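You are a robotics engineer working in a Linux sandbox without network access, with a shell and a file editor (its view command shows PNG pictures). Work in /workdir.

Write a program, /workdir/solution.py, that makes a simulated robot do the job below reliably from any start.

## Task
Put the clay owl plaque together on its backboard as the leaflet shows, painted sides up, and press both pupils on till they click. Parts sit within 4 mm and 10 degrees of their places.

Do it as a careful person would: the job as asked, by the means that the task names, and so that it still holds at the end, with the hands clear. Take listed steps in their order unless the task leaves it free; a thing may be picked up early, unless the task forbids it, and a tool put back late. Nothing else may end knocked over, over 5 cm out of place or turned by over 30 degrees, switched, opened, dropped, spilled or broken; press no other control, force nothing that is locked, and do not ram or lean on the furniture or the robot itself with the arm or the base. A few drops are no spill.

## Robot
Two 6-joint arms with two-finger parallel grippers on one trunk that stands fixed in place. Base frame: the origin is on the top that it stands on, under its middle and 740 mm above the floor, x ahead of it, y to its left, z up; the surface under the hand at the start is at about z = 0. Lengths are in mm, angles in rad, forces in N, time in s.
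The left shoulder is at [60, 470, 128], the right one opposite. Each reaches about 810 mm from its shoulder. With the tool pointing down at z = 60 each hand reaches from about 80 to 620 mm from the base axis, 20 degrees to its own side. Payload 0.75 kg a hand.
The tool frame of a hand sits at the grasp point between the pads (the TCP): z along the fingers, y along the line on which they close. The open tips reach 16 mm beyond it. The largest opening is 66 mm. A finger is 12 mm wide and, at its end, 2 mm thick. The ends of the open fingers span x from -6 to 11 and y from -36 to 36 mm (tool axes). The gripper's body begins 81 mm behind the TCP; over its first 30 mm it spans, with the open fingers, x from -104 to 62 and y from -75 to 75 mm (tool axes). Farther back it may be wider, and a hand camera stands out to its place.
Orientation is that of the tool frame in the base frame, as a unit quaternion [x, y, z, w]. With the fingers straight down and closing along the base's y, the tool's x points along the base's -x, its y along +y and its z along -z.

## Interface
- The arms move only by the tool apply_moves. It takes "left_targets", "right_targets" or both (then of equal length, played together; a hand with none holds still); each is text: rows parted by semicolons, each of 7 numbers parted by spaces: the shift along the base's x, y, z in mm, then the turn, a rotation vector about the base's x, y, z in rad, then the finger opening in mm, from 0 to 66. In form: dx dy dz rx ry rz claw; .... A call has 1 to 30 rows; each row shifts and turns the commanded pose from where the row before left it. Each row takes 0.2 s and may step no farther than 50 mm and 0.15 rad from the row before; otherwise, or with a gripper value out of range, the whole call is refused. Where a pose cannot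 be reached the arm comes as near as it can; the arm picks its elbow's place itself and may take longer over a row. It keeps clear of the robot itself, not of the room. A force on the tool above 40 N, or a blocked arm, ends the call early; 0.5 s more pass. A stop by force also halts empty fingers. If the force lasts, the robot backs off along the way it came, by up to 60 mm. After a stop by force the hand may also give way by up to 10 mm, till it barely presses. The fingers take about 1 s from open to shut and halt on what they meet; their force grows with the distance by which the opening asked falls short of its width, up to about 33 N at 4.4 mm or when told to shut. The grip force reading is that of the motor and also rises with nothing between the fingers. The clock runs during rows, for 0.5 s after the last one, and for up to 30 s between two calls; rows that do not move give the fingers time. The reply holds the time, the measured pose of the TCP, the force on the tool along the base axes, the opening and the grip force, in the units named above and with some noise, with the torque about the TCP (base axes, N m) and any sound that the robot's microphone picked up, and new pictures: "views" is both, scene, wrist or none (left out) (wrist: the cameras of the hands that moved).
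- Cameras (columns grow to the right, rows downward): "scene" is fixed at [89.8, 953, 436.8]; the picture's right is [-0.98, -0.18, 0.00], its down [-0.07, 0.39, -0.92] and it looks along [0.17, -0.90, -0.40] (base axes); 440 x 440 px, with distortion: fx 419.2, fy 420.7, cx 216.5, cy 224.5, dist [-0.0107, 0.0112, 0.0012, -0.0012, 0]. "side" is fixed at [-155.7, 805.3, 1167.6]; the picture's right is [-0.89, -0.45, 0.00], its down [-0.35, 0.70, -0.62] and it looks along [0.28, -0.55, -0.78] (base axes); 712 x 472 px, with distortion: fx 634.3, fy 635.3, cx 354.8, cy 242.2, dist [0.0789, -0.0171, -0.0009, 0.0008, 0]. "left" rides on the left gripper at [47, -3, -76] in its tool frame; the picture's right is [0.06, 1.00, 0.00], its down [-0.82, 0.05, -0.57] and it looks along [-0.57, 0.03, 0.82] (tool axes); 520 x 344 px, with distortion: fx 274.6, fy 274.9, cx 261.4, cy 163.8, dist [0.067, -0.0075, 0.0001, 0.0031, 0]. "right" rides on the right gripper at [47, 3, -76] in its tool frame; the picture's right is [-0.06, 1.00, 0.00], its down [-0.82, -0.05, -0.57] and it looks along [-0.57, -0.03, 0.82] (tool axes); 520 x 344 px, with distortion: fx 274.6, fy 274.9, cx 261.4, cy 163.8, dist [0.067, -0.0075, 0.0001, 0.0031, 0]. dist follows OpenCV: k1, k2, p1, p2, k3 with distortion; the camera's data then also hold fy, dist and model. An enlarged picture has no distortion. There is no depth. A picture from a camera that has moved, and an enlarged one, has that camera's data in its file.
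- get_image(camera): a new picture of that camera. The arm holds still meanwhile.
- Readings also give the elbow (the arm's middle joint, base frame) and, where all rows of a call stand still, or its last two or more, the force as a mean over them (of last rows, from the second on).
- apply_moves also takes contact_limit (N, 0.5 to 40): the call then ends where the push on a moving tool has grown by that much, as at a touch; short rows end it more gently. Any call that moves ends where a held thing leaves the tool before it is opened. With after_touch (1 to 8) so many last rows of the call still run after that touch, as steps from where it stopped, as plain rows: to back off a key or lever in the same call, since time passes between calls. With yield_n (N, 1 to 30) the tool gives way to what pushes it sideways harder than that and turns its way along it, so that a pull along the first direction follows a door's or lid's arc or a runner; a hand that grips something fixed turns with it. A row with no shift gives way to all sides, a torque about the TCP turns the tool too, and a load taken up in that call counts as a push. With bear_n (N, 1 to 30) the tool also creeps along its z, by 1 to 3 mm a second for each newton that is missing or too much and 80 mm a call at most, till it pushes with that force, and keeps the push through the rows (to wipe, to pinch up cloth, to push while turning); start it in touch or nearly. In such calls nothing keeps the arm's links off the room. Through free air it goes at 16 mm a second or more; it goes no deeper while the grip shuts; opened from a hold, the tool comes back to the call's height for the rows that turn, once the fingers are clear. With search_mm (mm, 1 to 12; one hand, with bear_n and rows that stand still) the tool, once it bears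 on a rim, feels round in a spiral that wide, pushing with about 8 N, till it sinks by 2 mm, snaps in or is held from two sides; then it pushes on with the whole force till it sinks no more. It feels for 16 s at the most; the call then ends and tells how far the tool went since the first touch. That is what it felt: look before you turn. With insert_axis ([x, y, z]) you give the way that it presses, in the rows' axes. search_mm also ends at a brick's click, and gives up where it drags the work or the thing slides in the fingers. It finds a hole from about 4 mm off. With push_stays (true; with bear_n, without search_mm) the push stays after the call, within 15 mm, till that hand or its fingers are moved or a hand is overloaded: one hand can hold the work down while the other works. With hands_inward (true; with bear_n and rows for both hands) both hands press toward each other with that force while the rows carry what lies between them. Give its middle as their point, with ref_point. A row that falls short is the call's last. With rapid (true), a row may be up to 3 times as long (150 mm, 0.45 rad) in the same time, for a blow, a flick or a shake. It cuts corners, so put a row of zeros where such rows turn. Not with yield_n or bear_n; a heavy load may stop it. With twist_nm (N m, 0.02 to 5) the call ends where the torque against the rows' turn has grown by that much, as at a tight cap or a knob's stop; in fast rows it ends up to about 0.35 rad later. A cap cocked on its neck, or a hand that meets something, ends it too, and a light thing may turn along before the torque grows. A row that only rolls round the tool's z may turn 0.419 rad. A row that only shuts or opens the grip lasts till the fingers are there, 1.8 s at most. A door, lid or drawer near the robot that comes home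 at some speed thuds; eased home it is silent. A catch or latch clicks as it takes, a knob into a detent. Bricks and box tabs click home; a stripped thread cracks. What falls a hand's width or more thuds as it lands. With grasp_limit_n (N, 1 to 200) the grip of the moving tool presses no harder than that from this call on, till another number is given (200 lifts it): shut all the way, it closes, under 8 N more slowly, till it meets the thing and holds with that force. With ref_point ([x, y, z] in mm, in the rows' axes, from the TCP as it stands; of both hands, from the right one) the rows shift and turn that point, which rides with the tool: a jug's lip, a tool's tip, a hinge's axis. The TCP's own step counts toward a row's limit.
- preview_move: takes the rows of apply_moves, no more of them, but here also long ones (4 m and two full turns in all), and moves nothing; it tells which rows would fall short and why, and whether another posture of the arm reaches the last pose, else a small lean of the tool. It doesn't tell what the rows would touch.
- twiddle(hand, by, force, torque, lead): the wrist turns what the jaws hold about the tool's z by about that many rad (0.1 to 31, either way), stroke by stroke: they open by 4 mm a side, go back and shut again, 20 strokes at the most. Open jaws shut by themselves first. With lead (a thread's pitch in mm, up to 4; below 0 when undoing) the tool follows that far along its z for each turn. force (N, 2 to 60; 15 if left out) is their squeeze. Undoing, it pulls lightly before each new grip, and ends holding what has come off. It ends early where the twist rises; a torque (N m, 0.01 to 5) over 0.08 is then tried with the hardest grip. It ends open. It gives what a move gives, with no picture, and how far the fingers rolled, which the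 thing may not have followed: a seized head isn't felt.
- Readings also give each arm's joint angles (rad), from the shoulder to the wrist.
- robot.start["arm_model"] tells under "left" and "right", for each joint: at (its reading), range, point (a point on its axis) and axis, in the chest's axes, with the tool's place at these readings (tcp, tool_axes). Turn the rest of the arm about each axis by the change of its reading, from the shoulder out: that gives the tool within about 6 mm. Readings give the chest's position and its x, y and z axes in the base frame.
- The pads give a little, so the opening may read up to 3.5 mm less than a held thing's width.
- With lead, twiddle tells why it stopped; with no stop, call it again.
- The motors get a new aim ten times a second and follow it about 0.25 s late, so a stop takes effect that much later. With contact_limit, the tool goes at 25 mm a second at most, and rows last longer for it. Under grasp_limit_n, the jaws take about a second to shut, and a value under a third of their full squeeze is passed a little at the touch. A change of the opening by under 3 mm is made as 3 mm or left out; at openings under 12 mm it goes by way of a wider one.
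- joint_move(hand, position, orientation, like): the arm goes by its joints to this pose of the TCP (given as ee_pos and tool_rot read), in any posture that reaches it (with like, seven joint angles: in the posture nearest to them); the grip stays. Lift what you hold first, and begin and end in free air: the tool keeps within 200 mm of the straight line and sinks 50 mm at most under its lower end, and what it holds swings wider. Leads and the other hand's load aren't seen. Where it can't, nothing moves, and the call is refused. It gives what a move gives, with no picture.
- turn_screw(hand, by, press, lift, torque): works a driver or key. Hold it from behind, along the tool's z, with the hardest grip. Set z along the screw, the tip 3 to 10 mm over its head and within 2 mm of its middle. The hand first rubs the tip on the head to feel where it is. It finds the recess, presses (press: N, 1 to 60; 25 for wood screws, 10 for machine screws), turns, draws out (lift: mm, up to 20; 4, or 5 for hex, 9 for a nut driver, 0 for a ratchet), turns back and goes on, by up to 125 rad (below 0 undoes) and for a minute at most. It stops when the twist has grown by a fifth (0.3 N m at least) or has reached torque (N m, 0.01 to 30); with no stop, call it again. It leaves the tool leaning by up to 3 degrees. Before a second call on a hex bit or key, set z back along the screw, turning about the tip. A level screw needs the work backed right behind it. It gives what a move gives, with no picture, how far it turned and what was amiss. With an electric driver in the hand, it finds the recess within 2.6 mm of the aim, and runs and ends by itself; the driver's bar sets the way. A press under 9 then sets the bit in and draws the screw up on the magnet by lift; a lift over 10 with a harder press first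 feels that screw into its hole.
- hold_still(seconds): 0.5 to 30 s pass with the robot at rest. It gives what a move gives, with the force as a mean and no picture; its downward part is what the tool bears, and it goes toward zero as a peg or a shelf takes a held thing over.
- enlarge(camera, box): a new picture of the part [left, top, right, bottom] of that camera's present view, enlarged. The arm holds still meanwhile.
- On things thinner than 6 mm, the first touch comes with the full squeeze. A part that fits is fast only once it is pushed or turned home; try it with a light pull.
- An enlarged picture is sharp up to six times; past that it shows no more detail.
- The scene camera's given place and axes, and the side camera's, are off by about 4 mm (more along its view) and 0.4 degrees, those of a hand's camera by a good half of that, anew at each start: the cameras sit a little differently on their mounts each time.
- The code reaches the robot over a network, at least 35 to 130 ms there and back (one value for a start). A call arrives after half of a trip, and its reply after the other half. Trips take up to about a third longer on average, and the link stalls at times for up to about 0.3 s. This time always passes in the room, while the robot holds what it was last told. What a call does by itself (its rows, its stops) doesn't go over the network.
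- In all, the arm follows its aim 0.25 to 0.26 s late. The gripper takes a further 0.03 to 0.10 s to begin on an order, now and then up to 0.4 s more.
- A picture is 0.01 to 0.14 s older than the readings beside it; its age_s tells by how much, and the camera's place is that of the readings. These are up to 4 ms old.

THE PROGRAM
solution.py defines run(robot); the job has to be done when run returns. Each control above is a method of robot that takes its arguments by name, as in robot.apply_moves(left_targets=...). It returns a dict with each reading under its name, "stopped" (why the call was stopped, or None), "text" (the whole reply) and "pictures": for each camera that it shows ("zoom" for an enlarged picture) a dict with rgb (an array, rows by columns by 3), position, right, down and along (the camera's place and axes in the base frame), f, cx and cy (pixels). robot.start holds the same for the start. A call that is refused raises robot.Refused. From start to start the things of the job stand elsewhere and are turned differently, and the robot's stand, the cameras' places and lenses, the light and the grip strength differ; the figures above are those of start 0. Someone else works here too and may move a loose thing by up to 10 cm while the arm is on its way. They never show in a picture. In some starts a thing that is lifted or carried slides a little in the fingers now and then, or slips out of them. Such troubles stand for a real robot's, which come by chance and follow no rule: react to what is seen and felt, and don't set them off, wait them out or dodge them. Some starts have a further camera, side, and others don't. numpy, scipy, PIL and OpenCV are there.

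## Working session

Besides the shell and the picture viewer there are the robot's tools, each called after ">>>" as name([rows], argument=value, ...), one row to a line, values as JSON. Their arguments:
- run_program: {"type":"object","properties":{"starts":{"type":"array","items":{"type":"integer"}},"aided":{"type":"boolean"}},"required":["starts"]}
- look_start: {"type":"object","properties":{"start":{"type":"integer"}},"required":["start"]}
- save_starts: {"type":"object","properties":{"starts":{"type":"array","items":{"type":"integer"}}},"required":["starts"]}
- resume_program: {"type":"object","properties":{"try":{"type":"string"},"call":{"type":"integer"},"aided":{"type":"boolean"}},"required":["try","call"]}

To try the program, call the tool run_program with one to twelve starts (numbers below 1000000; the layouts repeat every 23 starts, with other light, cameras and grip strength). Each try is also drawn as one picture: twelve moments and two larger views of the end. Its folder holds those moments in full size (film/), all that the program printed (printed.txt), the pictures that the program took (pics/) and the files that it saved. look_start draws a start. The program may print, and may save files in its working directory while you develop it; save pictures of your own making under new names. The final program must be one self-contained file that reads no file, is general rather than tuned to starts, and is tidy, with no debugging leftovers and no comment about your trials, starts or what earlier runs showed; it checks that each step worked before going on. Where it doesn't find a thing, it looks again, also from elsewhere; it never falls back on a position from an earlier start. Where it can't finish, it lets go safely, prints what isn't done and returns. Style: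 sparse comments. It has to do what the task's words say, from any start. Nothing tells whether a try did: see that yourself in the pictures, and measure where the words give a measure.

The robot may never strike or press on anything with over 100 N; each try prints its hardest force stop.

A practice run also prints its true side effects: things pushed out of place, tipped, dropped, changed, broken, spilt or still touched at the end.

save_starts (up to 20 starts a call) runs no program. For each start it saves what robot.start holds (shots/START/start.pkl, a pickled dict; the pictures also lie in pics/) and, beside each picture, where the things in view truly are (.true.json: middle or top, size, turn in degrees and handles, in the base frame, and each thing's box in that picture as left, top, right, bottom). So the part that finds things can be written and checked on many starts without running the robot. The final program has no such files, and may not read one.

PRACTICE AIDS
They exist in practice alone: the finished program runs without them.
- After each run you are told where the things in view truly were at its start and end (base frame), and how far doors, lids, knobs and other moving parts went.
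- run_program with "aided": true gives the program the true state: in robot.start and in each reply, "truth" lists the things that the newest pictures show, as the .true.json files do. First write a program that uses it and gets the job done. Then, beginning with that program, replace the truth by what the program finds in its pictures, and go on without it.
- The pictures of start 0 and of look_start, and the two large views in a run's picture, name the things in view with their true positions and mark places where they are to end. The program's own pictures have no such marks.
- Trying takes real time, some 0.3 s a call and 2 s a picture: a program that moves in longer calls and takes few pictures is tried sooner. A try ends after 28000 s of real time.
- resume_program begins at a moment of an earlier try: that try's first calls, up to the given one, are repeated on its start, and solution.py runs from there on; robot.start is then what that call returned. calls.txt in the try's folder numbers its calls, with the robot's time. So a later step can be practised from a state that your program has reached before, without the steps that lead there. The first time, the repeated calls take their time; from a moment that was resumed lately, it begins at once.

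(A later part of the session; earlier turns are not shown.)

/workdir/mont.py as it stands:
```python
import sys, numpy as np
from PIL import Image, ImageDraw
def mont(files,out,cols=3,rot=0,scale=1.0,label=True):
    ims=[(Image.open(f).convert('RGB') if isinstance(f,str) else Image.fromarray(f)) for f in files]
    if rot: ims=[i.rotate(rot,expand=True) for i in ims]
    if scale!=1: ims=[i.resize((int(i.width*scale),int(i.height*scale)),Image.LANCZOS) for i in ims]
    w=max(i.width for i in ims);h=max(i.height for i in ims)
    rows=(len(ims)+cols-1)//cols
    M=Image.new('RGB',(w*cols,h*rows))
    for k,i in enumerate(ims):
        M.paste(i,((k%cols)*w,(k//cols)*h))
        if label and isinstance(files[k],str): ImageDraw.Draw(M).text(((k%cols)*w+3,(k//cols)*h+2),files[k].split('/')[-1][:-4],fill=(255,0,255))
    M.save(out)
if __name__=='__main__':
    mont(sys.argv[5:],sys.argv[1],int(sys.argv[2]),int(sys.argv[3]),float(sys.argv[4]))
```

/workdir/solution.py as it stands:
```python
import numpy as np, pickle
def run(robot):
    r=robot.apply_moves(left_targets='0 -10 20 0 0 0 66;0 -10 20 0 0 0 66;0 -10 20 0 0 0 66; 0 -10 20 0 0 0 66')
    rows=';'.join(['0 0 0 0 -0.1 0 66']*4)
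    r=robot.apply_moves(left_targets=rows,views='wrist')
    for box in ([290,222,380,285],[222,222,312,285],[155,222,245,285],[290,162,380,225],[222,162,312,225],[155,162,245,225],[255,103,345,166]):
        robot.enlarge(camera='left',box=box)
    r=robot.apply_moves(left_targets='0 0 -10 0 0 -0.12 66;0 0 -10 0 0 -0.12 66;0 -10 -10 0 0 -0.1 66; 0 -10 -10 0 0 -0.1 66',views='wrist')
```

View /workdir/tmp/a.png

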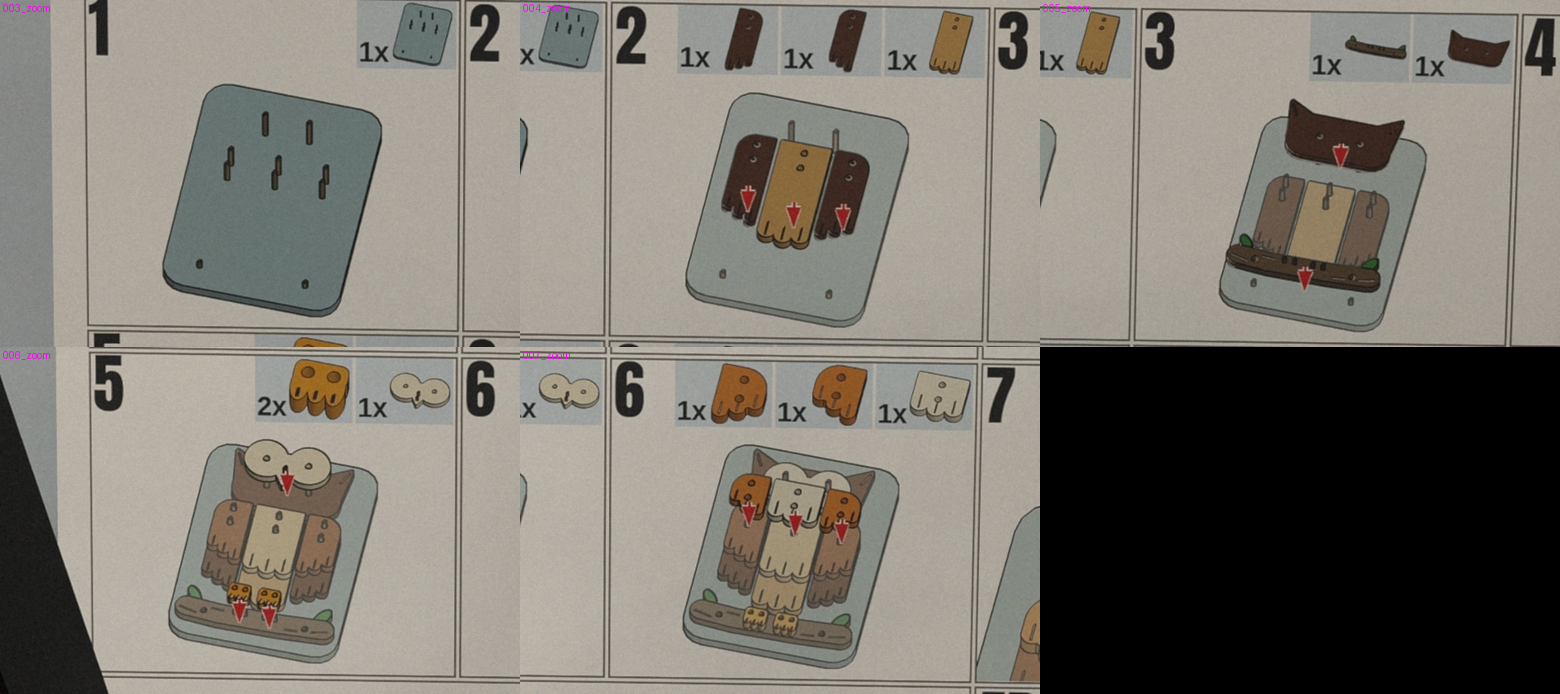

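View /workdir/tmp/b.png

```text
The path /workdir/tmp/b.png does not exist. Please provide a valid path.
```

```bash
cd /workdir; python3 mont.py tmp/b.png 2 180 1.5 runs/004_start0/pics/008_zoom.png runs/004_start0/pics/009_zoom.png  runs/004_start0/pics/010_left.png
```

```text
(no output)
```

View /workdir/tmp/b.png

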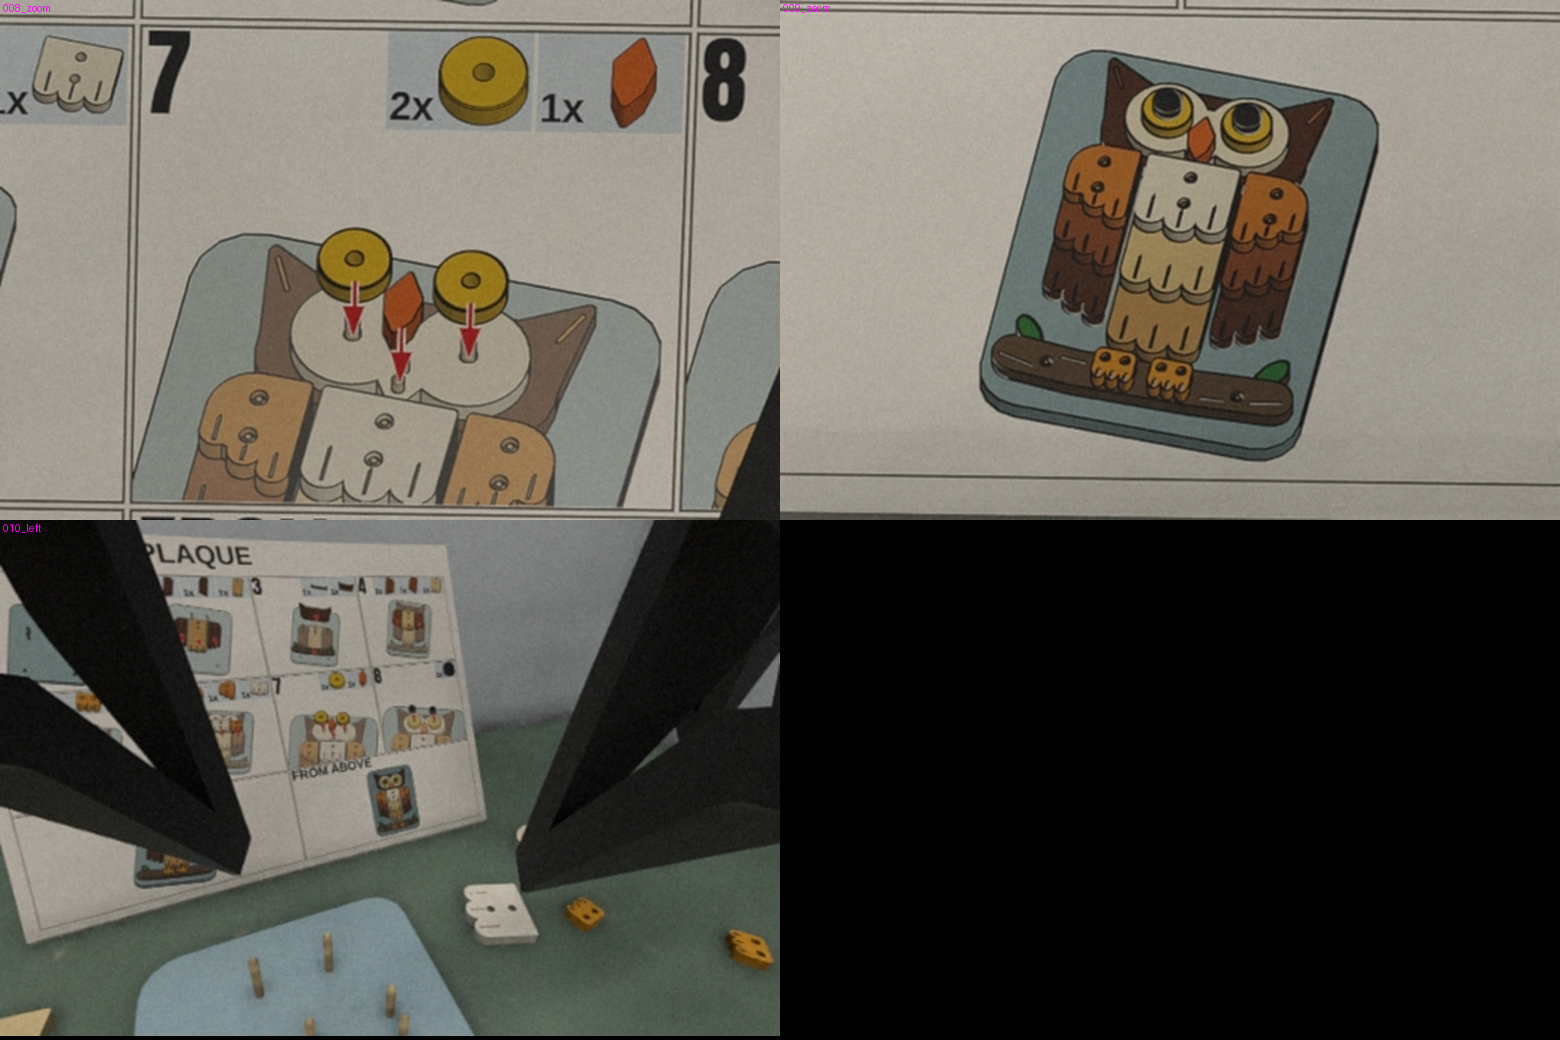

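```bash
cd /workdir; python3 - <<'EOF'
import json,glob,pickle
from collections import defaultdict
allt=defaultdict(list)
for s in range(12):
    seen={}
    for f in glob.glob(f'shots/{s}/pics/*.true.json'):
        for t in json.load(open(f))['things']:
            seen[(t['name'],tuple(t['centre']))]=t
    d=pickle.load(open(f'shots/{s}/start.pkl','rb'))
    print(s,list(d['pictures']),d['left_ee_pos'],d['right_ee_pos'],d['chest position'],[ (c,p['rgb'].shape,p['f'],p['position'].tolist()) for c,p in d['pictures'].items() if c in('scene','side')], d['pictures']['left']['f'], d['pictures']['left']['rgb'].shape)
    for (n,c),t in seen.items(): allt[n].append((s,int(c[0]),int(c[1]),int(t['yaw']),t['tilt'],tuple(int(x) for x in t['size'])))
for n,l in allt.items():
    print(n,set(x[5] for x in l),set(x[4] for x in l))
    print('   ',[x[:4] for x in l])
EOF
python3 mont.py tmp/a.png 3 0 0.75 shots/{2,3,4,5,6,7,8,9,10}/pics/000_side.png
```

```text
0 ['scene', 'right', 'left', 'side'] [340.8, 96.6, 211.6] [381.8, -171.5, 212.8] [0.1, -0.0, 128.0] [('scene', (440, 440, 3), 419.2, [89.8, 953.0, 436.8]), ('side', (472, 712, 3), 634.3, [-155.7, 805.3, 1167.6])] 274.6 (344, 520, 3)
1 ['scene', 'right', 'left', 'side'] [341.6, 93.8, 212.5] [306.6, -178.2, 291.8] [-0.0, -0.0, 128.0] [('scene', (440, 440, 3), 406.2, [395.6, 909.0, 553.5]), ('side', (472, 712, 3), 634.3, [-241.2, 868.6, 1043.0])] 274.6 (344, 520, 3)
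2 ['scene', 'right', 'left', 'side'] [350.2, 53.5, 211.7] [310.0, -171.1, 250.5] [-0.2, -0.0, 128.1] [('scene', (440, 440, 3), 449.0, [441.3, 884.3, 599.2]), ('side', (472, 712, 3), 634.3, [-440.5, 918.5, 958.4])] 274.6 (344, 520, 3)
3 ['scene', 'right', 'left', 'side'] [331.9, 125.3, 245.0] [305.2, -180.6, 246.5] [-0.1, 0.0, 127.8] [('scene', (440, 440, 3), 503.7, [614.1, 857.2, 481.5]), ('side', (472, 712, 3), 630.8, [-176.3, 623.1, 828.8])] 274.6 (344, 520, 3)
4 ['scene', 'right', 'left', 'side'] [335.3, 114.3, 214.0] [272.8, -99.4, 264.0] [0.1, -0.0, 128.1] [('scene', (440, 440, 3), 357.6, [624.1, 886.1, 449.4]), ('side', (472, 712, 3), 634.3, [-260.8, 1427.7, 1037.7])] 274.6 (344, 520, 3)
5 ['scene', 'right', 'left', 'side'] [290.1, 11.1, 211.3] [364.7, -298.6, 241.4] [-0.1, -0.0, 127.9] [('scene', (440, 440, 3), 588.4, [496.9, 1234.5, 583.2]), ('side', (472, 712, 3), 634.3, [-561.5, 733.9, 1457.6])] 274.6 (344, 520, 3)
6 ['scene', 'right', 'left', 'side'] [351.4, 45.0, 211.6] [293.7, -198.6, 270.0] [-0.0, -0.1, 128.0] [('scene', (440, 440, 3), 392.4, [-228.2, 799.3, 538.6]), ('side', (472, 712, 3), 634.3, [-347.2, 1284.2, 1200.4])] 274.6 (344, 520, 3)
7 ['scene', 'right', 'left', 'side'] [290.0, 11.1, 211.2] [294.8, -364.6, 305.1] [0.0, -0.1, 127.9] [('scene', (440, 440, 3), 410.5, [563.5, 836.4, 401.9]), ('side', (472, 712, 3), 634.3, [-179.2, 814.0, 1127.6])] 274.6 (344, 520, 3)
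8 ['scene', 'right', 'left', 'side'] [289.7, 12.1, 212.0] [305.4, -286.8, 315.8] [-0.0, -0.1, 127.9] [('scene', (440, 440, 3), 525.5, [661.8, 1145.0, 653.5]), ('side', (472, 712, 3), 634.3, [-289.8, 552.8, 1261.3])] 274.6 (344, 520, 3)
9 ['scene', 'right', 'left', 'side'] [331.0, 125.7, 212.7] [316.6, -160.2, 213.7] [0.1, 0.0, 128.0] [('scene', (440, 440, 3), 387.3, [-382.4, 685.8, 581.5]), ('side', (472, 712, 3), 634.3, [-209.5, 870.5, 1133.2])] 274.6 (344, 520, 3)
10 ['scene', 'right', 'left', 'side'] [345.3, 78.6, 212.2] [290.5, -203.6, 296.0] [0.1, -0.1, 128.1] [('scene', (440, 440, 3), 379.7, [380.2, 944.4, 490.3]), ('side', (472, 712, 3), 573.6, [-100.6, 198.5, 1509.9])] 274.6 (344, 520, 3)
11 ['scene', 'right', 'left', 'side'] [289.9, -10.6, 210.8] [307.2, -284.3, 266.2] [-0.1, 0.0, 128.2] [('scene', (440, 440, 3), 588.4, [593.6, 1514.3, 755.3]), ('side', (472, 712, 3), 634.3, [-628.4, 1132.3, 1056.6])] 274.6 (344, 520, 3)
plaque backboard {(194, 264, 51)} {0}
    [(0, 372, 52, -90), (1, 335, -10, -90), (2, 340, -53, -89), (3, 399, 44, -95), (4, 340, 41, 90), (5, 330, -49, -88), (6, 327, 28, -91), (7, 285, -60, -90), (8, 335, -60, -90), (9, 336, 45, -88), (10, 345, -13, -95), (11, 307, -56, -88)]
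long breast piece {(56, 129, 10)} {0}
    [(0, 262, 199, -94), (1, 244, 157, -94), (2, 229, 133, -89), (3, 162, 78, -93), (4, 219, 213, -111), (5, 278, 97, -90), (6, 310, 231, -74), (7, 206, 106, -85), (8, 255, 104, -87), (9, 279, 205, -88), (10, 53, 176, -144), (11, 278, 97, -90)]
medium breast piece {(56, 91, 10)} {0}
    [(0, 458, 232, -99), (1, 509, 222, -177), (2, 473, 126, 85), (3, 467, 256, -1), (4, 417, 195, -79), (5, 421, 105, -89), (6, 456, 201, 107), (7, 363, 106, -93), (8, 393, 125, -104), (9, 412, 199, -89), (10, 329, 156, -91), (11, 416, 98, -86)]
short breast piece {(55, 52, 10)} {0}
    [(0, 455, -121, 162), (1, 524, -424, 39), (2, 402, -513, -85), (3, 548, -268, -174), (4, 301, -146, 78), (5, 466, -205, 59), (6, 432, -124, 178), (7, 327, -284, -166), (8, 392, -236, -88), (9, 321, -325, -16), (10, 467, -486, -6), (11, 347, -237, -87)]
long left wing {(40, 110, 10)} {0}
    [(0, 220, 446, -95), (1, 269, 381, 26), (2, 330, 435, 120), (3, 116, 210, 164), (4, 222, 465, -79), (5, 261, 355, -57), (6, 132, 238, 25), (7, 115, 213, -20), (8, 185, 325, -3), (9, 305, 429, -165), (10, 122, 322, -93), (11, 116, 284, 45)]
medium left wing {(40, 80, 10)} {0}
    [(0, 224, 303, -42), (1, 288, 251, -168), (2, 161, 252, 122), (3, 222, 404, -174), (4, 258, 347, -88), (5, 305, 216, -16), (6, 352, 354, 120), (7, 316, 403, -146), (8, 71, 173, 170), (9, 299, 301, 54), (10, 182, 173, 0), (11, 138, 110, 36)]
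short left wing {(40, 51, 10)} {0}
    [(0, 55, 83, -17), (1, 145, -84, 0), (2, 359, 103, 117), (3, 236, 253, -50), (4, 75, 320, -167), (5, 99, 0, -54), (6, 226, 324, 88), (7, 244, 203, 14), (8, 264, 173, -84), (9, 115, 279, 50), (10, 239, 424, 126), (11, 244, 175, -2)]
long right wing {(40, 110, 10)} {0}
    [(0, 283, -122, -80), (1, 232, -171, -91), (2, 306, -189, -90), (3, 360, -142, -15), (4, 76, -208, 78), (5, 266, -216, -88), (6, 268, -110, -90), (7, 461, 54, 176), (8, 512, -475, 32), (9, 241, -285, -179), (10, 107, -210, 90), (11, 170, -232, -120)]
medium right wing {(40, 80, 10)} {0}
    [(0, 269, -306, -125), (1, 368, -167, -78), (2, 98, -243, 125), (3, 173, -16, 11), (4, 159, -111, 78), (5, 326, -395, 124), (6, 302, -231, 95), (7, 234, -268, 40), (8, 134, -118, -112), (9, 254, -95, -94), (10, 160, -358, -95), (11, 215, -447, -178)]
short right wing {(40, 52, 10)} {0}
    [(0, 176, -344, 36), (1, 159, -277, 15), (2, 298, -384, 149), (3, 143, -300, -73), (4, 124, -288, -131), (5, 222, -368, -67), (6, 461, -228, 83), (7, 414, -263, -87), (8, 401, -380, 118), (9, 546, -301, -42), (10, 309, -459, 16), (11, 198, -342, 62)]
owl head {(134, 72, 10)} {0}
    [(0, 486, 348, -7), (1, 544, 367, -135), (2, 508, 355, -101), (3, 496, 377, -17), (4, 529, 348, -47), (5, 513, 310, -33), (6, 456, 337, 89), (7, 498, 273, 132), (8, 573, 225, 10), (9, 568, 353, 54), (10, 472, 304, 95), (11, 555, 296, 173)]
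owl face {(97, 57, 19)} {0}
    [(0, 519, -248, 86), (1, 446, -300, -32), (2, 465, -426, -9), (3, 462, -169, 130), (4, 370, -234, -173), (5, 634, -401, 126), (6, 565, -175, -28), (7, 239, -556, 56), (8, 539, -345, 117), (9, 373, -135, 0), (10, 461, -254, -109), (11, 457, -326, -89)]
owl beak {(16, 30, 13)} {0}
    [(0, 134, -59, -81), (1, 241, -325, -72), (2, 105, -36, -39), (3, 276, -150, -180), (4, 318, -347, -67), (5, 366, -202, -165), (6, 124, -48, -150), (7, 97, -23, 2), (8, 347, -301, -88), (9, 146, -60, 42), (10, 518, -154, -158), (11, 500, -239, 2)]
eye ring {(30, 30, 10)} {0}
    [(0, 233, -229, 101), (0, 136, 18, -76), (1, 298, -235, -22), (1, 336, -375, 161), (2, 168, -337, 74), (2, 430, -210, 79), (3, 340, -266, 94), (3, 338, -317, -76), (4, 210, -299, -75), (4, 236, -161, -99), (5, 419, -400, 122), (5, 315, -479, -21), (6, 167, -313, -57), (6, 242, -427, -4), (7, 281, -384, 116), (7, 205, -432, 56), (8, 385, -513, -177), (8, 68, -183, 88), (9, 517, -423, -95), (9, 114, -135, -114), (10, 302, -329, 35), (10, 455, -161, 61), (11, 402, -424, -143), (11, 591, -383, 103)]
clay branch {(182, 46, 19)} {0}
    [(0, 362, 364, -89), (1, 392, 333, -97), (2, 377, 246, -91), (3, 376, 355, -88), (4, 379, 368, -83), (5, 395, 245, -90), (6, 276, 474, 19), (7, 344, 247, -87), (8, 382, 293, 21), (9, 414, 345, -83), (10, 360, 346, -76), (11, 319, 251, -176)]
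```

View /workdir/tmp/a.png

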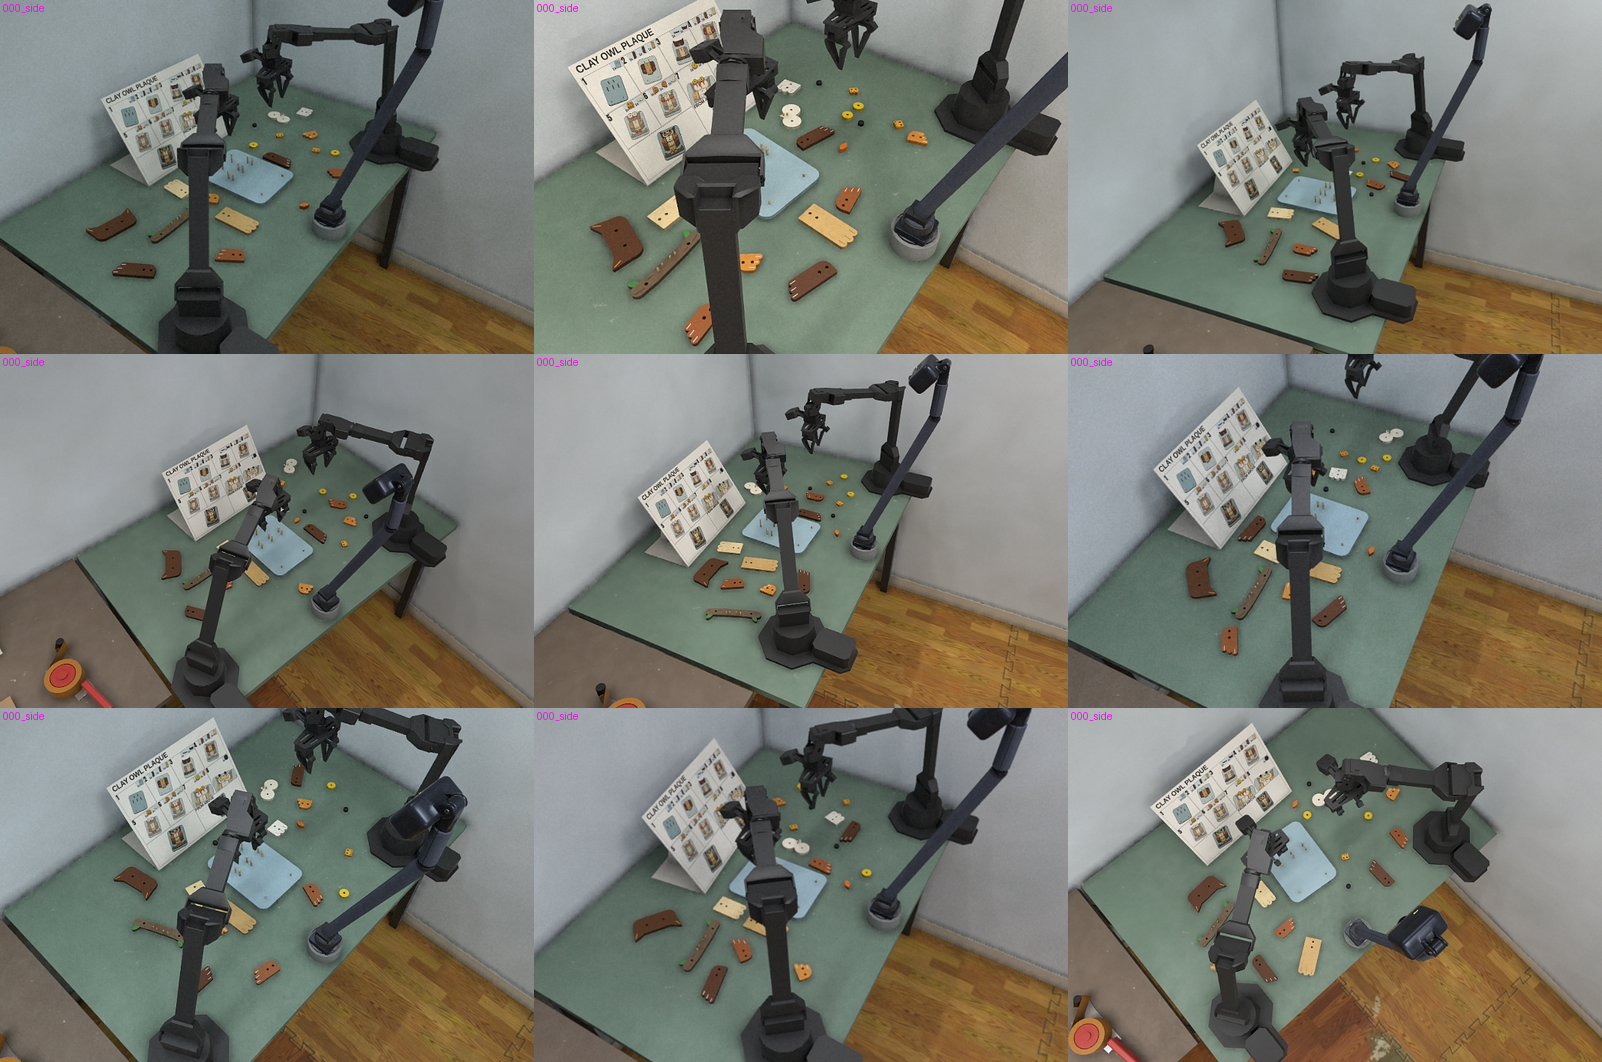

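```bash
cd /workdir; mkdir -p src; cat > src/dev.py <<'EOF'
import pickle, time as _time
class Logged:
    """development wrapper: records every call"""
    def __init__(s, robot):
        s._r=robot; s.start=robot.start; s.Refused=robot.Refused; s.n=0
        s.f=open('log.pkl','wb'); s._dump('start',{},robot.start)
    def _dump(s,name,kw,r):
        d={k:v for k,v in r.items() if k!='pictures'}
        d['pictures']={c:{k:v for k,v in p.items() if k!='rgb'} for c,p in (r.get('pictures') or {}).items()}
        pickle.dump((s.n,name,kw,d,_time.time()),s.f); s.f.flush()
    def __getattr__(s,name):
        fn=getattr(s._r,name)
        def call(**kw):
            s.n+=1
            r=fn(**kw); s._dump(name,kw,r); return r
        return call
EOF
cat > src/k0.py <<'EOF'
import numpy as np
from scipy.spatial.transform import Rotation as Rot
def rv(v): return Rot.from_rotvec(v).as_matrix()
def lg(R): return Rot.from_matrix(R).as_rotvec()
DOWN=np.diag([-1.,1,-1])
def ori(yaw,tilt=0):
    # yaw: where the camera looks (tool -x); tilt>0: fingers lean to where it looks
    return rv([0,0,yaw])@rv([0,-tilt,0])@DOWN
class Hand:
    def __init__(s,robot,side):
        s.r=robot;s.side=side;s.last=robot.start
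        s.cp,s.cR=s.pose();s.g=66
    def pose(s):
        return np.array(s.last[s.side+'_ee_pos'],float),Rot.from_quat(s.last[s.side+'_tool_rot']).as_matrix()
    def rows(s,rows,**kw):
        txt=';'.join(' '.join('%.4f'%x for x in r) for r in rows)
        s.last=s.r.apply_moves(**{s.side+'_targets':txt},**kw); return s.last
    def go(s,p,R=None,g=None,step=40,still=0,**kw):
        R=s.cR if R is None else R
        if g is not None: s.g=g
        d=np.array(p,float)-s.cp;w=lg(R@s.cR.T)
        n=int(max(1,np.ceil(np.linalg.norm(d)/step),np.ceil(np.linalg.norm(w)/.14)))
        r=s.rows([[*(d/n),*(w/n),s.g]]*n+[[0]*6+[s.g]]*still,**kw)
        s.cp=np.array(p,float);s.cR=R
        q,Q=s.pose()
        print(s.side,'t',r['time'],'cmd',s.cp.round(1),'err',(q-s.cp).round(1),np.degrees(lg(Q@R.T)).round(1),'F',r[s.side+'_contact_force'],r['stopped'],[l for l in r['text'].split('\n') if 'reach' in l])
        return r
EOF
cat > src/t.py <<'EOF'
import time,os
def run(robot):
    print(os.getcwd(),os.path.exists('/workdir/src'),os.cpu_count())
    robot=Logged(robot)
    L=Hand(robot,'left');R=Hand(robot,'right')
    t0=time.time()
    R.go([300,-400,200],ori(0))
    L.go([280,50,150],ori(0),views='wrist',still=2)
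    print(time.time()-t0);t0=time.time()
    L.go([350,50,110],ori(0),views='wrist',still=2)
    print(time.time()-t0);t0=time.time()
    robot.enlarge(camera='left',box=[173,20,347,135])
    robot.enlarge(camera='left',box=[173,110,347,225])
    print(time.time()-t0);t0=time.time()
    for d in ([1,0,0],[1,0,0],[1,0,0],[-1,0,0],[-1,0,0],[-1,0,0],[0,1,0],[0,1,0],[0,1,0],[0,-1,0],[0,-1,0],[0,-1,0],[0,0,1],[0,0,1],[0,0,1],[0,0,-1],[0,0,-1],[0,0,-1],[0,0,0],[0,0,0],[10,0,0],[-10,0,0],[0,10,0],[0,-10,0],[0,0,10],[0,0,-10]):
        L.go(L.cp+d)
    print(time.time()-t0);t0=time.time()
    for p,yaw in (([200,50,120],0),([260,140,100],0),([400,200,100],0),([420,340,110],0),([320,350,110],0),([200,300,100],0),([230,380,100],1.57),([362,280,110],1.57),([480,280,110],1.57)):
        L.go(p,ori(yaw),views='wrist',still=2)
    print(time.time()-t0);t0=time.time()
    L.go([300,400,200],ori(0))
    for p,yaw in (([460,-248,100],0),([400,-130,90],0),([340,-240,90],0),([230,-122,100],0),([200,-229,90],0),([230,-306,90],0),([134,-110,80],1.57),([136,-40,90],1.57),([176,-290,90],1.57)):
        R.go(p,ori(yaw),views='wrist',still=2)
EOF
cat src/dev.py src/k0.py src/t.py > solution.py
```

```text
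(no output)
```

>>> run_program(starts=[0], aided=true)

```text
start 0: the program ran to its end; ended at 65 s after 50 calls; force stops 0; side effects: none; picture: runs/005_start0/film.png
truly, at the start (base frame, mm): plaque backboard middle [372.0, 52.0, 26.0], turned -90.0 degrees; long breast piece middle [262.0, 199.0, 5.0], turned -94.0 degrees; medium breast piece middle [458.0, 232.0, 5.0], turned -99.0 degrees; short breast piece middle [455.0, -121.0, 5.0], turned 162.0 degrees; long left wing middle [220.0, 446.0, 5.0], turned -95.0 degrees; medium left wing middle [224.0, 303.0, 5.0], turned -42.0 degrees; short left wing middle [55.0, 83.0, 5.0], turned -17.0 degrees; long right wing middle [283.0, -122.0, 5.0], turned -80.0 degrees; medium right wing middle [269.0, -306.0, 5.0], turned -125.0 degrees; short right wing middle [176.0, -344.0, 5.0], turned 36.0 degrees; owl head middle [486.0, 348.0, 5.0], turned -7.0 degrees; owl face middle [519.0, -248.0, 10.0], turned 86.0 degrees; owl beak middle [134.0, -59.0, 7.0], turned -81.0 degrees; eye ring middle [233.0, -229.0, 5.0], turned 101.0 degrees; eye ring middle [136.0, 18.0, 5.0], turned -76.0 degrees; clay branch middle [362.0, 364.0, 10.0], turned -89.0 degrees
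truly, at the end (base frame, mm): plaque backboard middle [372.0, 52.0, 26.0], turned -90.0 degrees; long breast piece middle [262.0, 199.0, 5.0], turned -94.0 degrees; medium breast piece middle [458.0, 232.0, 5.0], turned -99.0 degrees; short breast piece middle [455.0, -121.0, 5.0], turned 162.0 degrees; long left wing middle [220.0, 446.0, 5.0], turned -95.0 degrees; medium left wing middle [224.0, 303.0, 5.0], turned -42.0 degrees; short left wing middle [55.0, 83.0, 5.0], turned -17.0 degrees; long right wing middle [283.0, -122.0, 5.0], turned -80.0 degrees; medium right wing middle [269.0, -306.0, 5.0], turned -125.0 degrees; short right wing middle [176.0, -344.0, 5.0], turned 36.0 degrees; owl head middle [486.0, 348.0, 5.0], turned -7.0 degrees; owl face middle [519.0, -248.0, 10.0], turned 86.0 degrees; owl beak middle [134.0, -59.0, 7.0], turned -81.0 degrees; eye ring middle [233.0, -229.0, 5.0], turned 101.0 degrees; eye ring middle [136.0, 18.0, 5.0], turned -76.0 degrees; clay branch middle [362.0, 364.0, 10.0], turned -89.0 degrees
.3 -0.3 -0.2] F [-13.2, 17.7, -4.2] None []
left t 23.1 cmd [350.  50. 110.] err [ 0.8  2.1 -4. ] [ 0.5  0.1 -0.2] F [9.3, -12.6, 3.2] None []
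left t 23.9 cmd [350.  60. 110.] err [ -2.6   0.5 -11.6] [ 1.1  0.6 -0.2] F [12.6, -19.5, 1.3] None []
left t 24.7 cmd [350.  50. 110.] err [-1.5  4.6 -2. ] [ 0.1  0.  -0.2] F [-9.9, 14.6, -5.1] None []
left t 25.5 cmd [350.  50. 120.] err [-1.3  4.3 -4.3] [ 0.3  0.1 -0.2] F [-8.9, 14.3, -7.3] None []
left t 26.3 cmd [350.  50. 110.] err [0.2 1.8 4. ] [-0.5 -0.3 -0.2] F [5.5, -6.7, 5.5] None []
14.610297679901123
left t 28.1 cmd [200.  50. 120.] err [-0.3  1.7 -7.2] [ 1.1  0.  -0.1] F [6.7, -18.6, 1.1] None []
left t 29.7 cmd [260. 140. 100.] err [-1.8  1.8 -3.5] [ 0.8  0.2 -0.2] F [7.3, -14.7, -0.2] None []
left t 31.5 cmd [400. 200. 100.] err [-3.5  2.2  3.2] [-0.5 -0.2 -0.1] F [-13.6, 9.3, -3.3] None []
left t 33.3 cmd [420. 340. 110.] err [-1.6  0.4 -4.2] [-0.3  1.  -0.2] F [14.9, -4.6, 0.4] None []
left t 34.9 cmd [320. 350. 110.] err [-0.3  1.6  3.7] [-0.3  0.6 -0.1] F [13.0, -5.1, 1.9] None []
left t 36.7 cmd [200. 300. 100.] err [-0.4  1.5  6.8] [-0.2  0.   0. ] F [8.6, -7.7, 1.0] None []
left t 40.1 cmd [230. 380. 100.] err [-0.2 -0.5  7.2] [ 1.  -0.5 -0.4] F [8.3, -6.5, -0.3] None []
left t 42.1 cmd [362. 280. 110.] err [-3.1  3.4  5.2] [ 1.1 -0.4 -0.1] F [-11.1, 8.2, -3.3] None []
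left t 43.8 cmd [480. 280. 110.] err [-3.5  1.7  3.9] [ 1.1 -0.3 -0.1] F [-17.0, 6.0, -4.4] None []
14.62774395942688
left t 46.8 cmd [300. 400. 200.] err [ 2.5 -0.9  5. ] [-0.7  0.1  0.3] F [10.9, -5.1, 3.0] None []
right t 49.2 cmd [ 460. -248.  100.] err [-3.5 -3.   2.8] [0.3 0.1 0. ] F [-15.6, -8.8, -2.5] None []
right t 51.0 cmd [ 400. -130.   90.] err [-1.4 -3.4  2.2] [ 0.1 -0.1  0.1] F [-12.6, -14.8, -3.1] None []
right t 52.8 cmd [ 340. -240.   90.] err [-2.5  0.  -2.7] [-0.6  0.7  0.1] F [10.8, 10.5, -0.4] None []
right t 54.8 cmd [ 230. -122.  100.] err [-1.4 -4.6  4. ] [ 0.1 -0.3  0.1] F [-4.2, -10.4, -2.1] None []
right t 56.4 cmd [ 200. -229.   90.] err [-1.9 -1.   2.6] [-0.6 -0.1  0.1] F [4.4, 12.9, 0.6] None []
right t 58.0 cmd [ 230. -306.   90.] err [-0.9 -0.9  4.8] [-0.1 -0.3  0.2] F [7.8, 10.4, -1.6] None []
right t 61.4 cmd [ 134. -110.   80.] err [-0.3 -4.9  4.7] [ 0.2  0.8 -0.4] F [-1.9, -13.6, -2.6] None []
right t 62.8 cmd [136. -40.  90.] err [-0.5 -4.6  4.5] [ 0.   0.8 -0.1] F [-2.7, -15.5, -2.6] None []
right t 65.2 cmd [ 176. -290.   90.] err [-0.7  0.7  5.4] [0.1 0.9 0. ] F [6.2, 11.2, -1.1] None []
```

```bash
cd /workdir; d=$(ls -d runs/* | tail -1); cat $d/printed.txt; ls $d $d/pics | grep -v json | tr '\n' ' '
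```

```text
/workdir/runs/005_start0 True 2
right t 2.0 cmd [ 300. -400.  200.] err [3.3 1.6 4.1] [0.1 0.3 0.1] F [10.3, 3.7, 5.3] None []
left t 3.6 cmd [280.  50. 150.] err [-0.1  1.3  6.9] [-0.7 -0.5 -0.2] F [2.0, -4.4, 5.9] None []
2.8319990634918213
left t 5.2 cmd [350.  50. 110.] err [-4.2  3.7  2.9] [ 0.1 -0.1 -0.2] F [-11.7, 16.3, -2.0] None []
1.4400031566619873
0.9065794944763184
left t 6.2 cmd [351.  50. 110.] err [-5.   3.6  3. ] [ 0.  -0.2 -0.2] F [-10.6, 14.9, -2.2] None []
left t 7.0 cmd [352.  50. 110.] err [-4.4  3.1  2.5] [ 0.  -0.2 -0.2] F [-12.4, 16.9, -3.5] None []
left t 7.8 cmd [353.  50. 110.] err [-3.6  2.8  3. ] [-0.2 -0.3 -0.2] F [-13.6, 18.1, -4.0] None []
left t 8.6 cmd [352.  50. 110.] err [-2.4  2.6  2.6] [-0.2 -0.3 -0.2] F [-10.6, 16.0, -3.6] None []
left t 9.4 cmd [351.  50. 110.] err [-1.3  2.5  2.8] [-0.2 -0.3 -0.2] F [-10.4, 14.9, -3.9] None []
left t 10.2 cmd [350.  50. 110.] err [-0.3  2.5  2.7] [-0.2 -0.3 -0.2] F [0.5, -0.1, 2.8] None []
left t 11.0 cmd [350.  51. 110.] err [-0.4  1.5  2.6] [-0.2 -0.3 -0.2] F [4.2, -6.2, 4.3] None []
left t 11.8 cmd [350.  52. 110.] err [-0.8  1.1  0.9] [-0.1 -0.2 -0.2] F [8.8, -9.5, 4.7] None []
left t 12.6 cmd [350.  53. 110.] err [-1.2  0.7 -0.9] [ 0.1 -0.1 -0.2] F [7.9, -10.5, 5.0] None []
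left t 13.4 cmd [350.  52. 110.] err [-1.2  1.8 -1. ] [ 0.1 -0.1 -0.2] F [-2.8, 2.6, -0.1] None []
left t 14.2 cmd [350.  51. 110.] err [-1.2  2.8 -1. ] [ 0.1 -0.1 -0.2] F [-5.1, 8.3, -3.2] None []
left t 15.0 cmd [350.  50. 110.] err [-1.   3.4 -0.4] [ 0.  -0.1 -0.2] F [-10.7, 16.7, -4.7] None []
left t 15.8 cmd [350.  50. 111.] err [-0.9  3.  -0.3] [-0.1 -0.2 -0.2] F [-10.8, 17.3, -5.1] None []
left t 16.6 cmd [350.  50. 112.] err [-1.1  3.3 -1.2] [ 0.  -0.1 -0.2] F [-10.6, 15.8, -6.0] None []
left t 17.4 cmd [350.  50. 113.] err [-1.2  3.3 -2. ] [ 0.1 -0.1 -0.2] F [-9.3, 15.1, -6.3] None []
left t 18.2 cmd [350.  50. 112.] err [-1.3  3.4 -0.8] [ 0.1 -0.1 -0.2] F [-10.1, 14.9, -5.5] None []
left t 19.1 cmd [350.  50. 111.] err [-1.3  3.4  0.4] [ 0.1 -0.1 -0.2] F [-2.0, 4.4, -0.6] None []
left t 19.9 cmd [350.  50. 110.] err [-1.1  2.6  1.5] [-0.1 -0.2 -0.2] F [0.7, 0.9, 1.9] None []
left t 20.6 cmd [350.  50. 110.] err [-1.1  2.5  1.4] [-0.1 -0.2 -0.2] F [0.3, 0.2, 2.9] None []
left t 21.4 cmd [350.  50. 110.] err [-1.1  2.5  1.3] [-0.1 -0.2 -0.2] F [1.0, 1.0, 2.0] None []
left t 22.3 cmd [360.  50. 110.] err [-3.5  2.1  2.5] [-0.3 -0.3 -0.2] F [-13.2, 17.7, -4.2] None []
left t 23.1 cmd [350.  50. 110.] err [ 0.8  2.1 -4. ] [ 0.5  0.1 -0.2] F [9.3, -12.6, 3.2] None []
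left t 23.9 cmd [350.  60. 110.] err [ -2.6   0.5 -11.6] [ 1.1  0.6 -0.2] F [12.6, -19.5, 1.3] None []
left t 24.7 cmd [350.  50. 110.] err [-1.5  4.6 -2. ] [ 0.1  0.  -0.2] F [-9.9, 14.6, -5.1] None []
left t 25.5 cmd [350.  50. 120.] err [-1.3  4.3 -4.3] [ 0.3  0.1 -0.2] F [-8.9, 14.3, -7.3] None []
left t 26.3 cmd [350.  50. 110.] err [0.2 1.8 4. ] [-0.5 -0.3 -0.2] F [5.5, -6.7, 5.5] None []
14.610297679901123
left t 28.1 cmd [200.  50. 120.] err [-0.3  1.7 -7.2] [ 1.1  0.  -0.1] F [6.7, -18.6, 1.1] None []
left t 29.7 cmd [260. 140. 100.] err [-1.8  1.8 -3.5] [ 0.8  0.2 -0.2] F [7.3, -14.7, -0.2] None []
left t 31.5 cmd [400. 200. 100.] err [-3.5  2.2  3.2] [-0.5 -0.2 -0.1] F [-13.6, 9.3, -3.3] None []
left t 33.3 cmd [420. 340. 110.] err [-1.6  0.4 -4.2] [-0.3  1.  -0.2] F [14.9, -4.6, 0.4] None []
left t 34.9 cmd [320. 350. 110.] err [-0.3  1.6  3.7] [-0.3  0.6 -0.1] F [13.0, -5.1, 1.9] None []
left t 36.7 cmd [200. 300. 100.] err [-0.4  1.5  6.8] [-0.2  0.   0. ] F [8.6, -7.7, 1.0] None []
left t 40.1 cmd [230. 380. 100.] err [-0.2 -0.5  7.2] [ 1.  -0.5 -0.4] F [8.3, -6.5, -0.3] None []
left t 42.1 cmd [362. 280. 110.] err [-3.1  3.4  5.2] [ 1.1 -0.4 -0.1] F [-11.1, 8.2, -3.3] None []
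left t 43.8 cmd [480. 280. 110.] err [-3.5  1.7  3.9] [ 1.1 -0.3 -0.1] F [-17.0, 6.0, -4.4] None []
14.62774395942688
left t 46.8 cmd [300. 400. 200.] err [ 2.5 -0.9  5. ] [-0.7  0.1  0.3] F [10.9, -5.1, 3.0] None []
right t 49.2 cmd [ 460. -248.  100.] err [-3.5 -3.   2.8] [0.3 0.1 0. ] F [-15.6, -8.8, -2.5] None []
right t 51.0 cmd [ 400. -130.   90.] err [-1.4 -3.4  2.2] [ 0.1 -0.1  0.1] F [-12.6, -14.8, -3.1] None []
right t 52.8 cmd [ 340. -240.   90.] err [-2.5  0.  -2.7] [-0.6  0.7  0.1] F [10.8, 10.5, -0.4] None []
right t 54.8 cmd [ 230. -122.  100.] err [-1.4 -4.6  4. ] [ 0.1 -0.3  0.1] F [-4.2, -10.4, -2.1] None []
right t 56.4 cmd [ 200. -229.   90.] err [-1.9 -1.   2.6] [-0.6 -0.1  0.1] F [4.4, 12.9, 0.6] None []
right t 58.0 cmd [ 230. -306.   90.] err [-0.9 -0.9  4.8] [-0.1 -0.3  0.2] F [7.8, 10.4, -1.6] None []
right t 61.4 cmd [ 134. -110.   80.] err [-0.3 -4.9  4.7] [ 0.2  0.8 -0.4] F [-1.9, -13.6, -2.6] None []
right t 62.8 cmd [136. -40.  90.] err [-0.5 -4.6  4.5] [ 0.   0.8 -0.1] F [-2.7, -15.5, -2.6] None []
right t 65.2 cmd [ 176. -290.   90.] err [-0.7  0.7  5.4] [0.1 0.9 0. ] F [6.2, 11.2, -1.1] None []
runs/005_start0: calls.txt film film.png log.pkl pics printed.txt solution.py  runs/005_start0/pics: 000_left.png 000_right.png 000_scene.png 000_side.png 002_left.png 003_left.png 005_zoom.png 006_zoom.png 036_left.png 038_left.png 039_left.png 040_left.png 042_left.png 043_left.png 044_left.png 046_left.png 047_left.png 050_right.png 051_right.png 052_right.png 054_right.png 055_right.png 056_right.png 058_right.png 059_right.png 060_right.png 
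```

```bash
cd /workdir; p=runs/005_start0/pics; python3 mont.py tmp/a.png 3 0 1 $p/00[2-6]*.png $p/03*.png $p/04*png; python3 mont.py tmp/b.png 3 0 1 $p/0[56]*png
```

```text
(no output)
```

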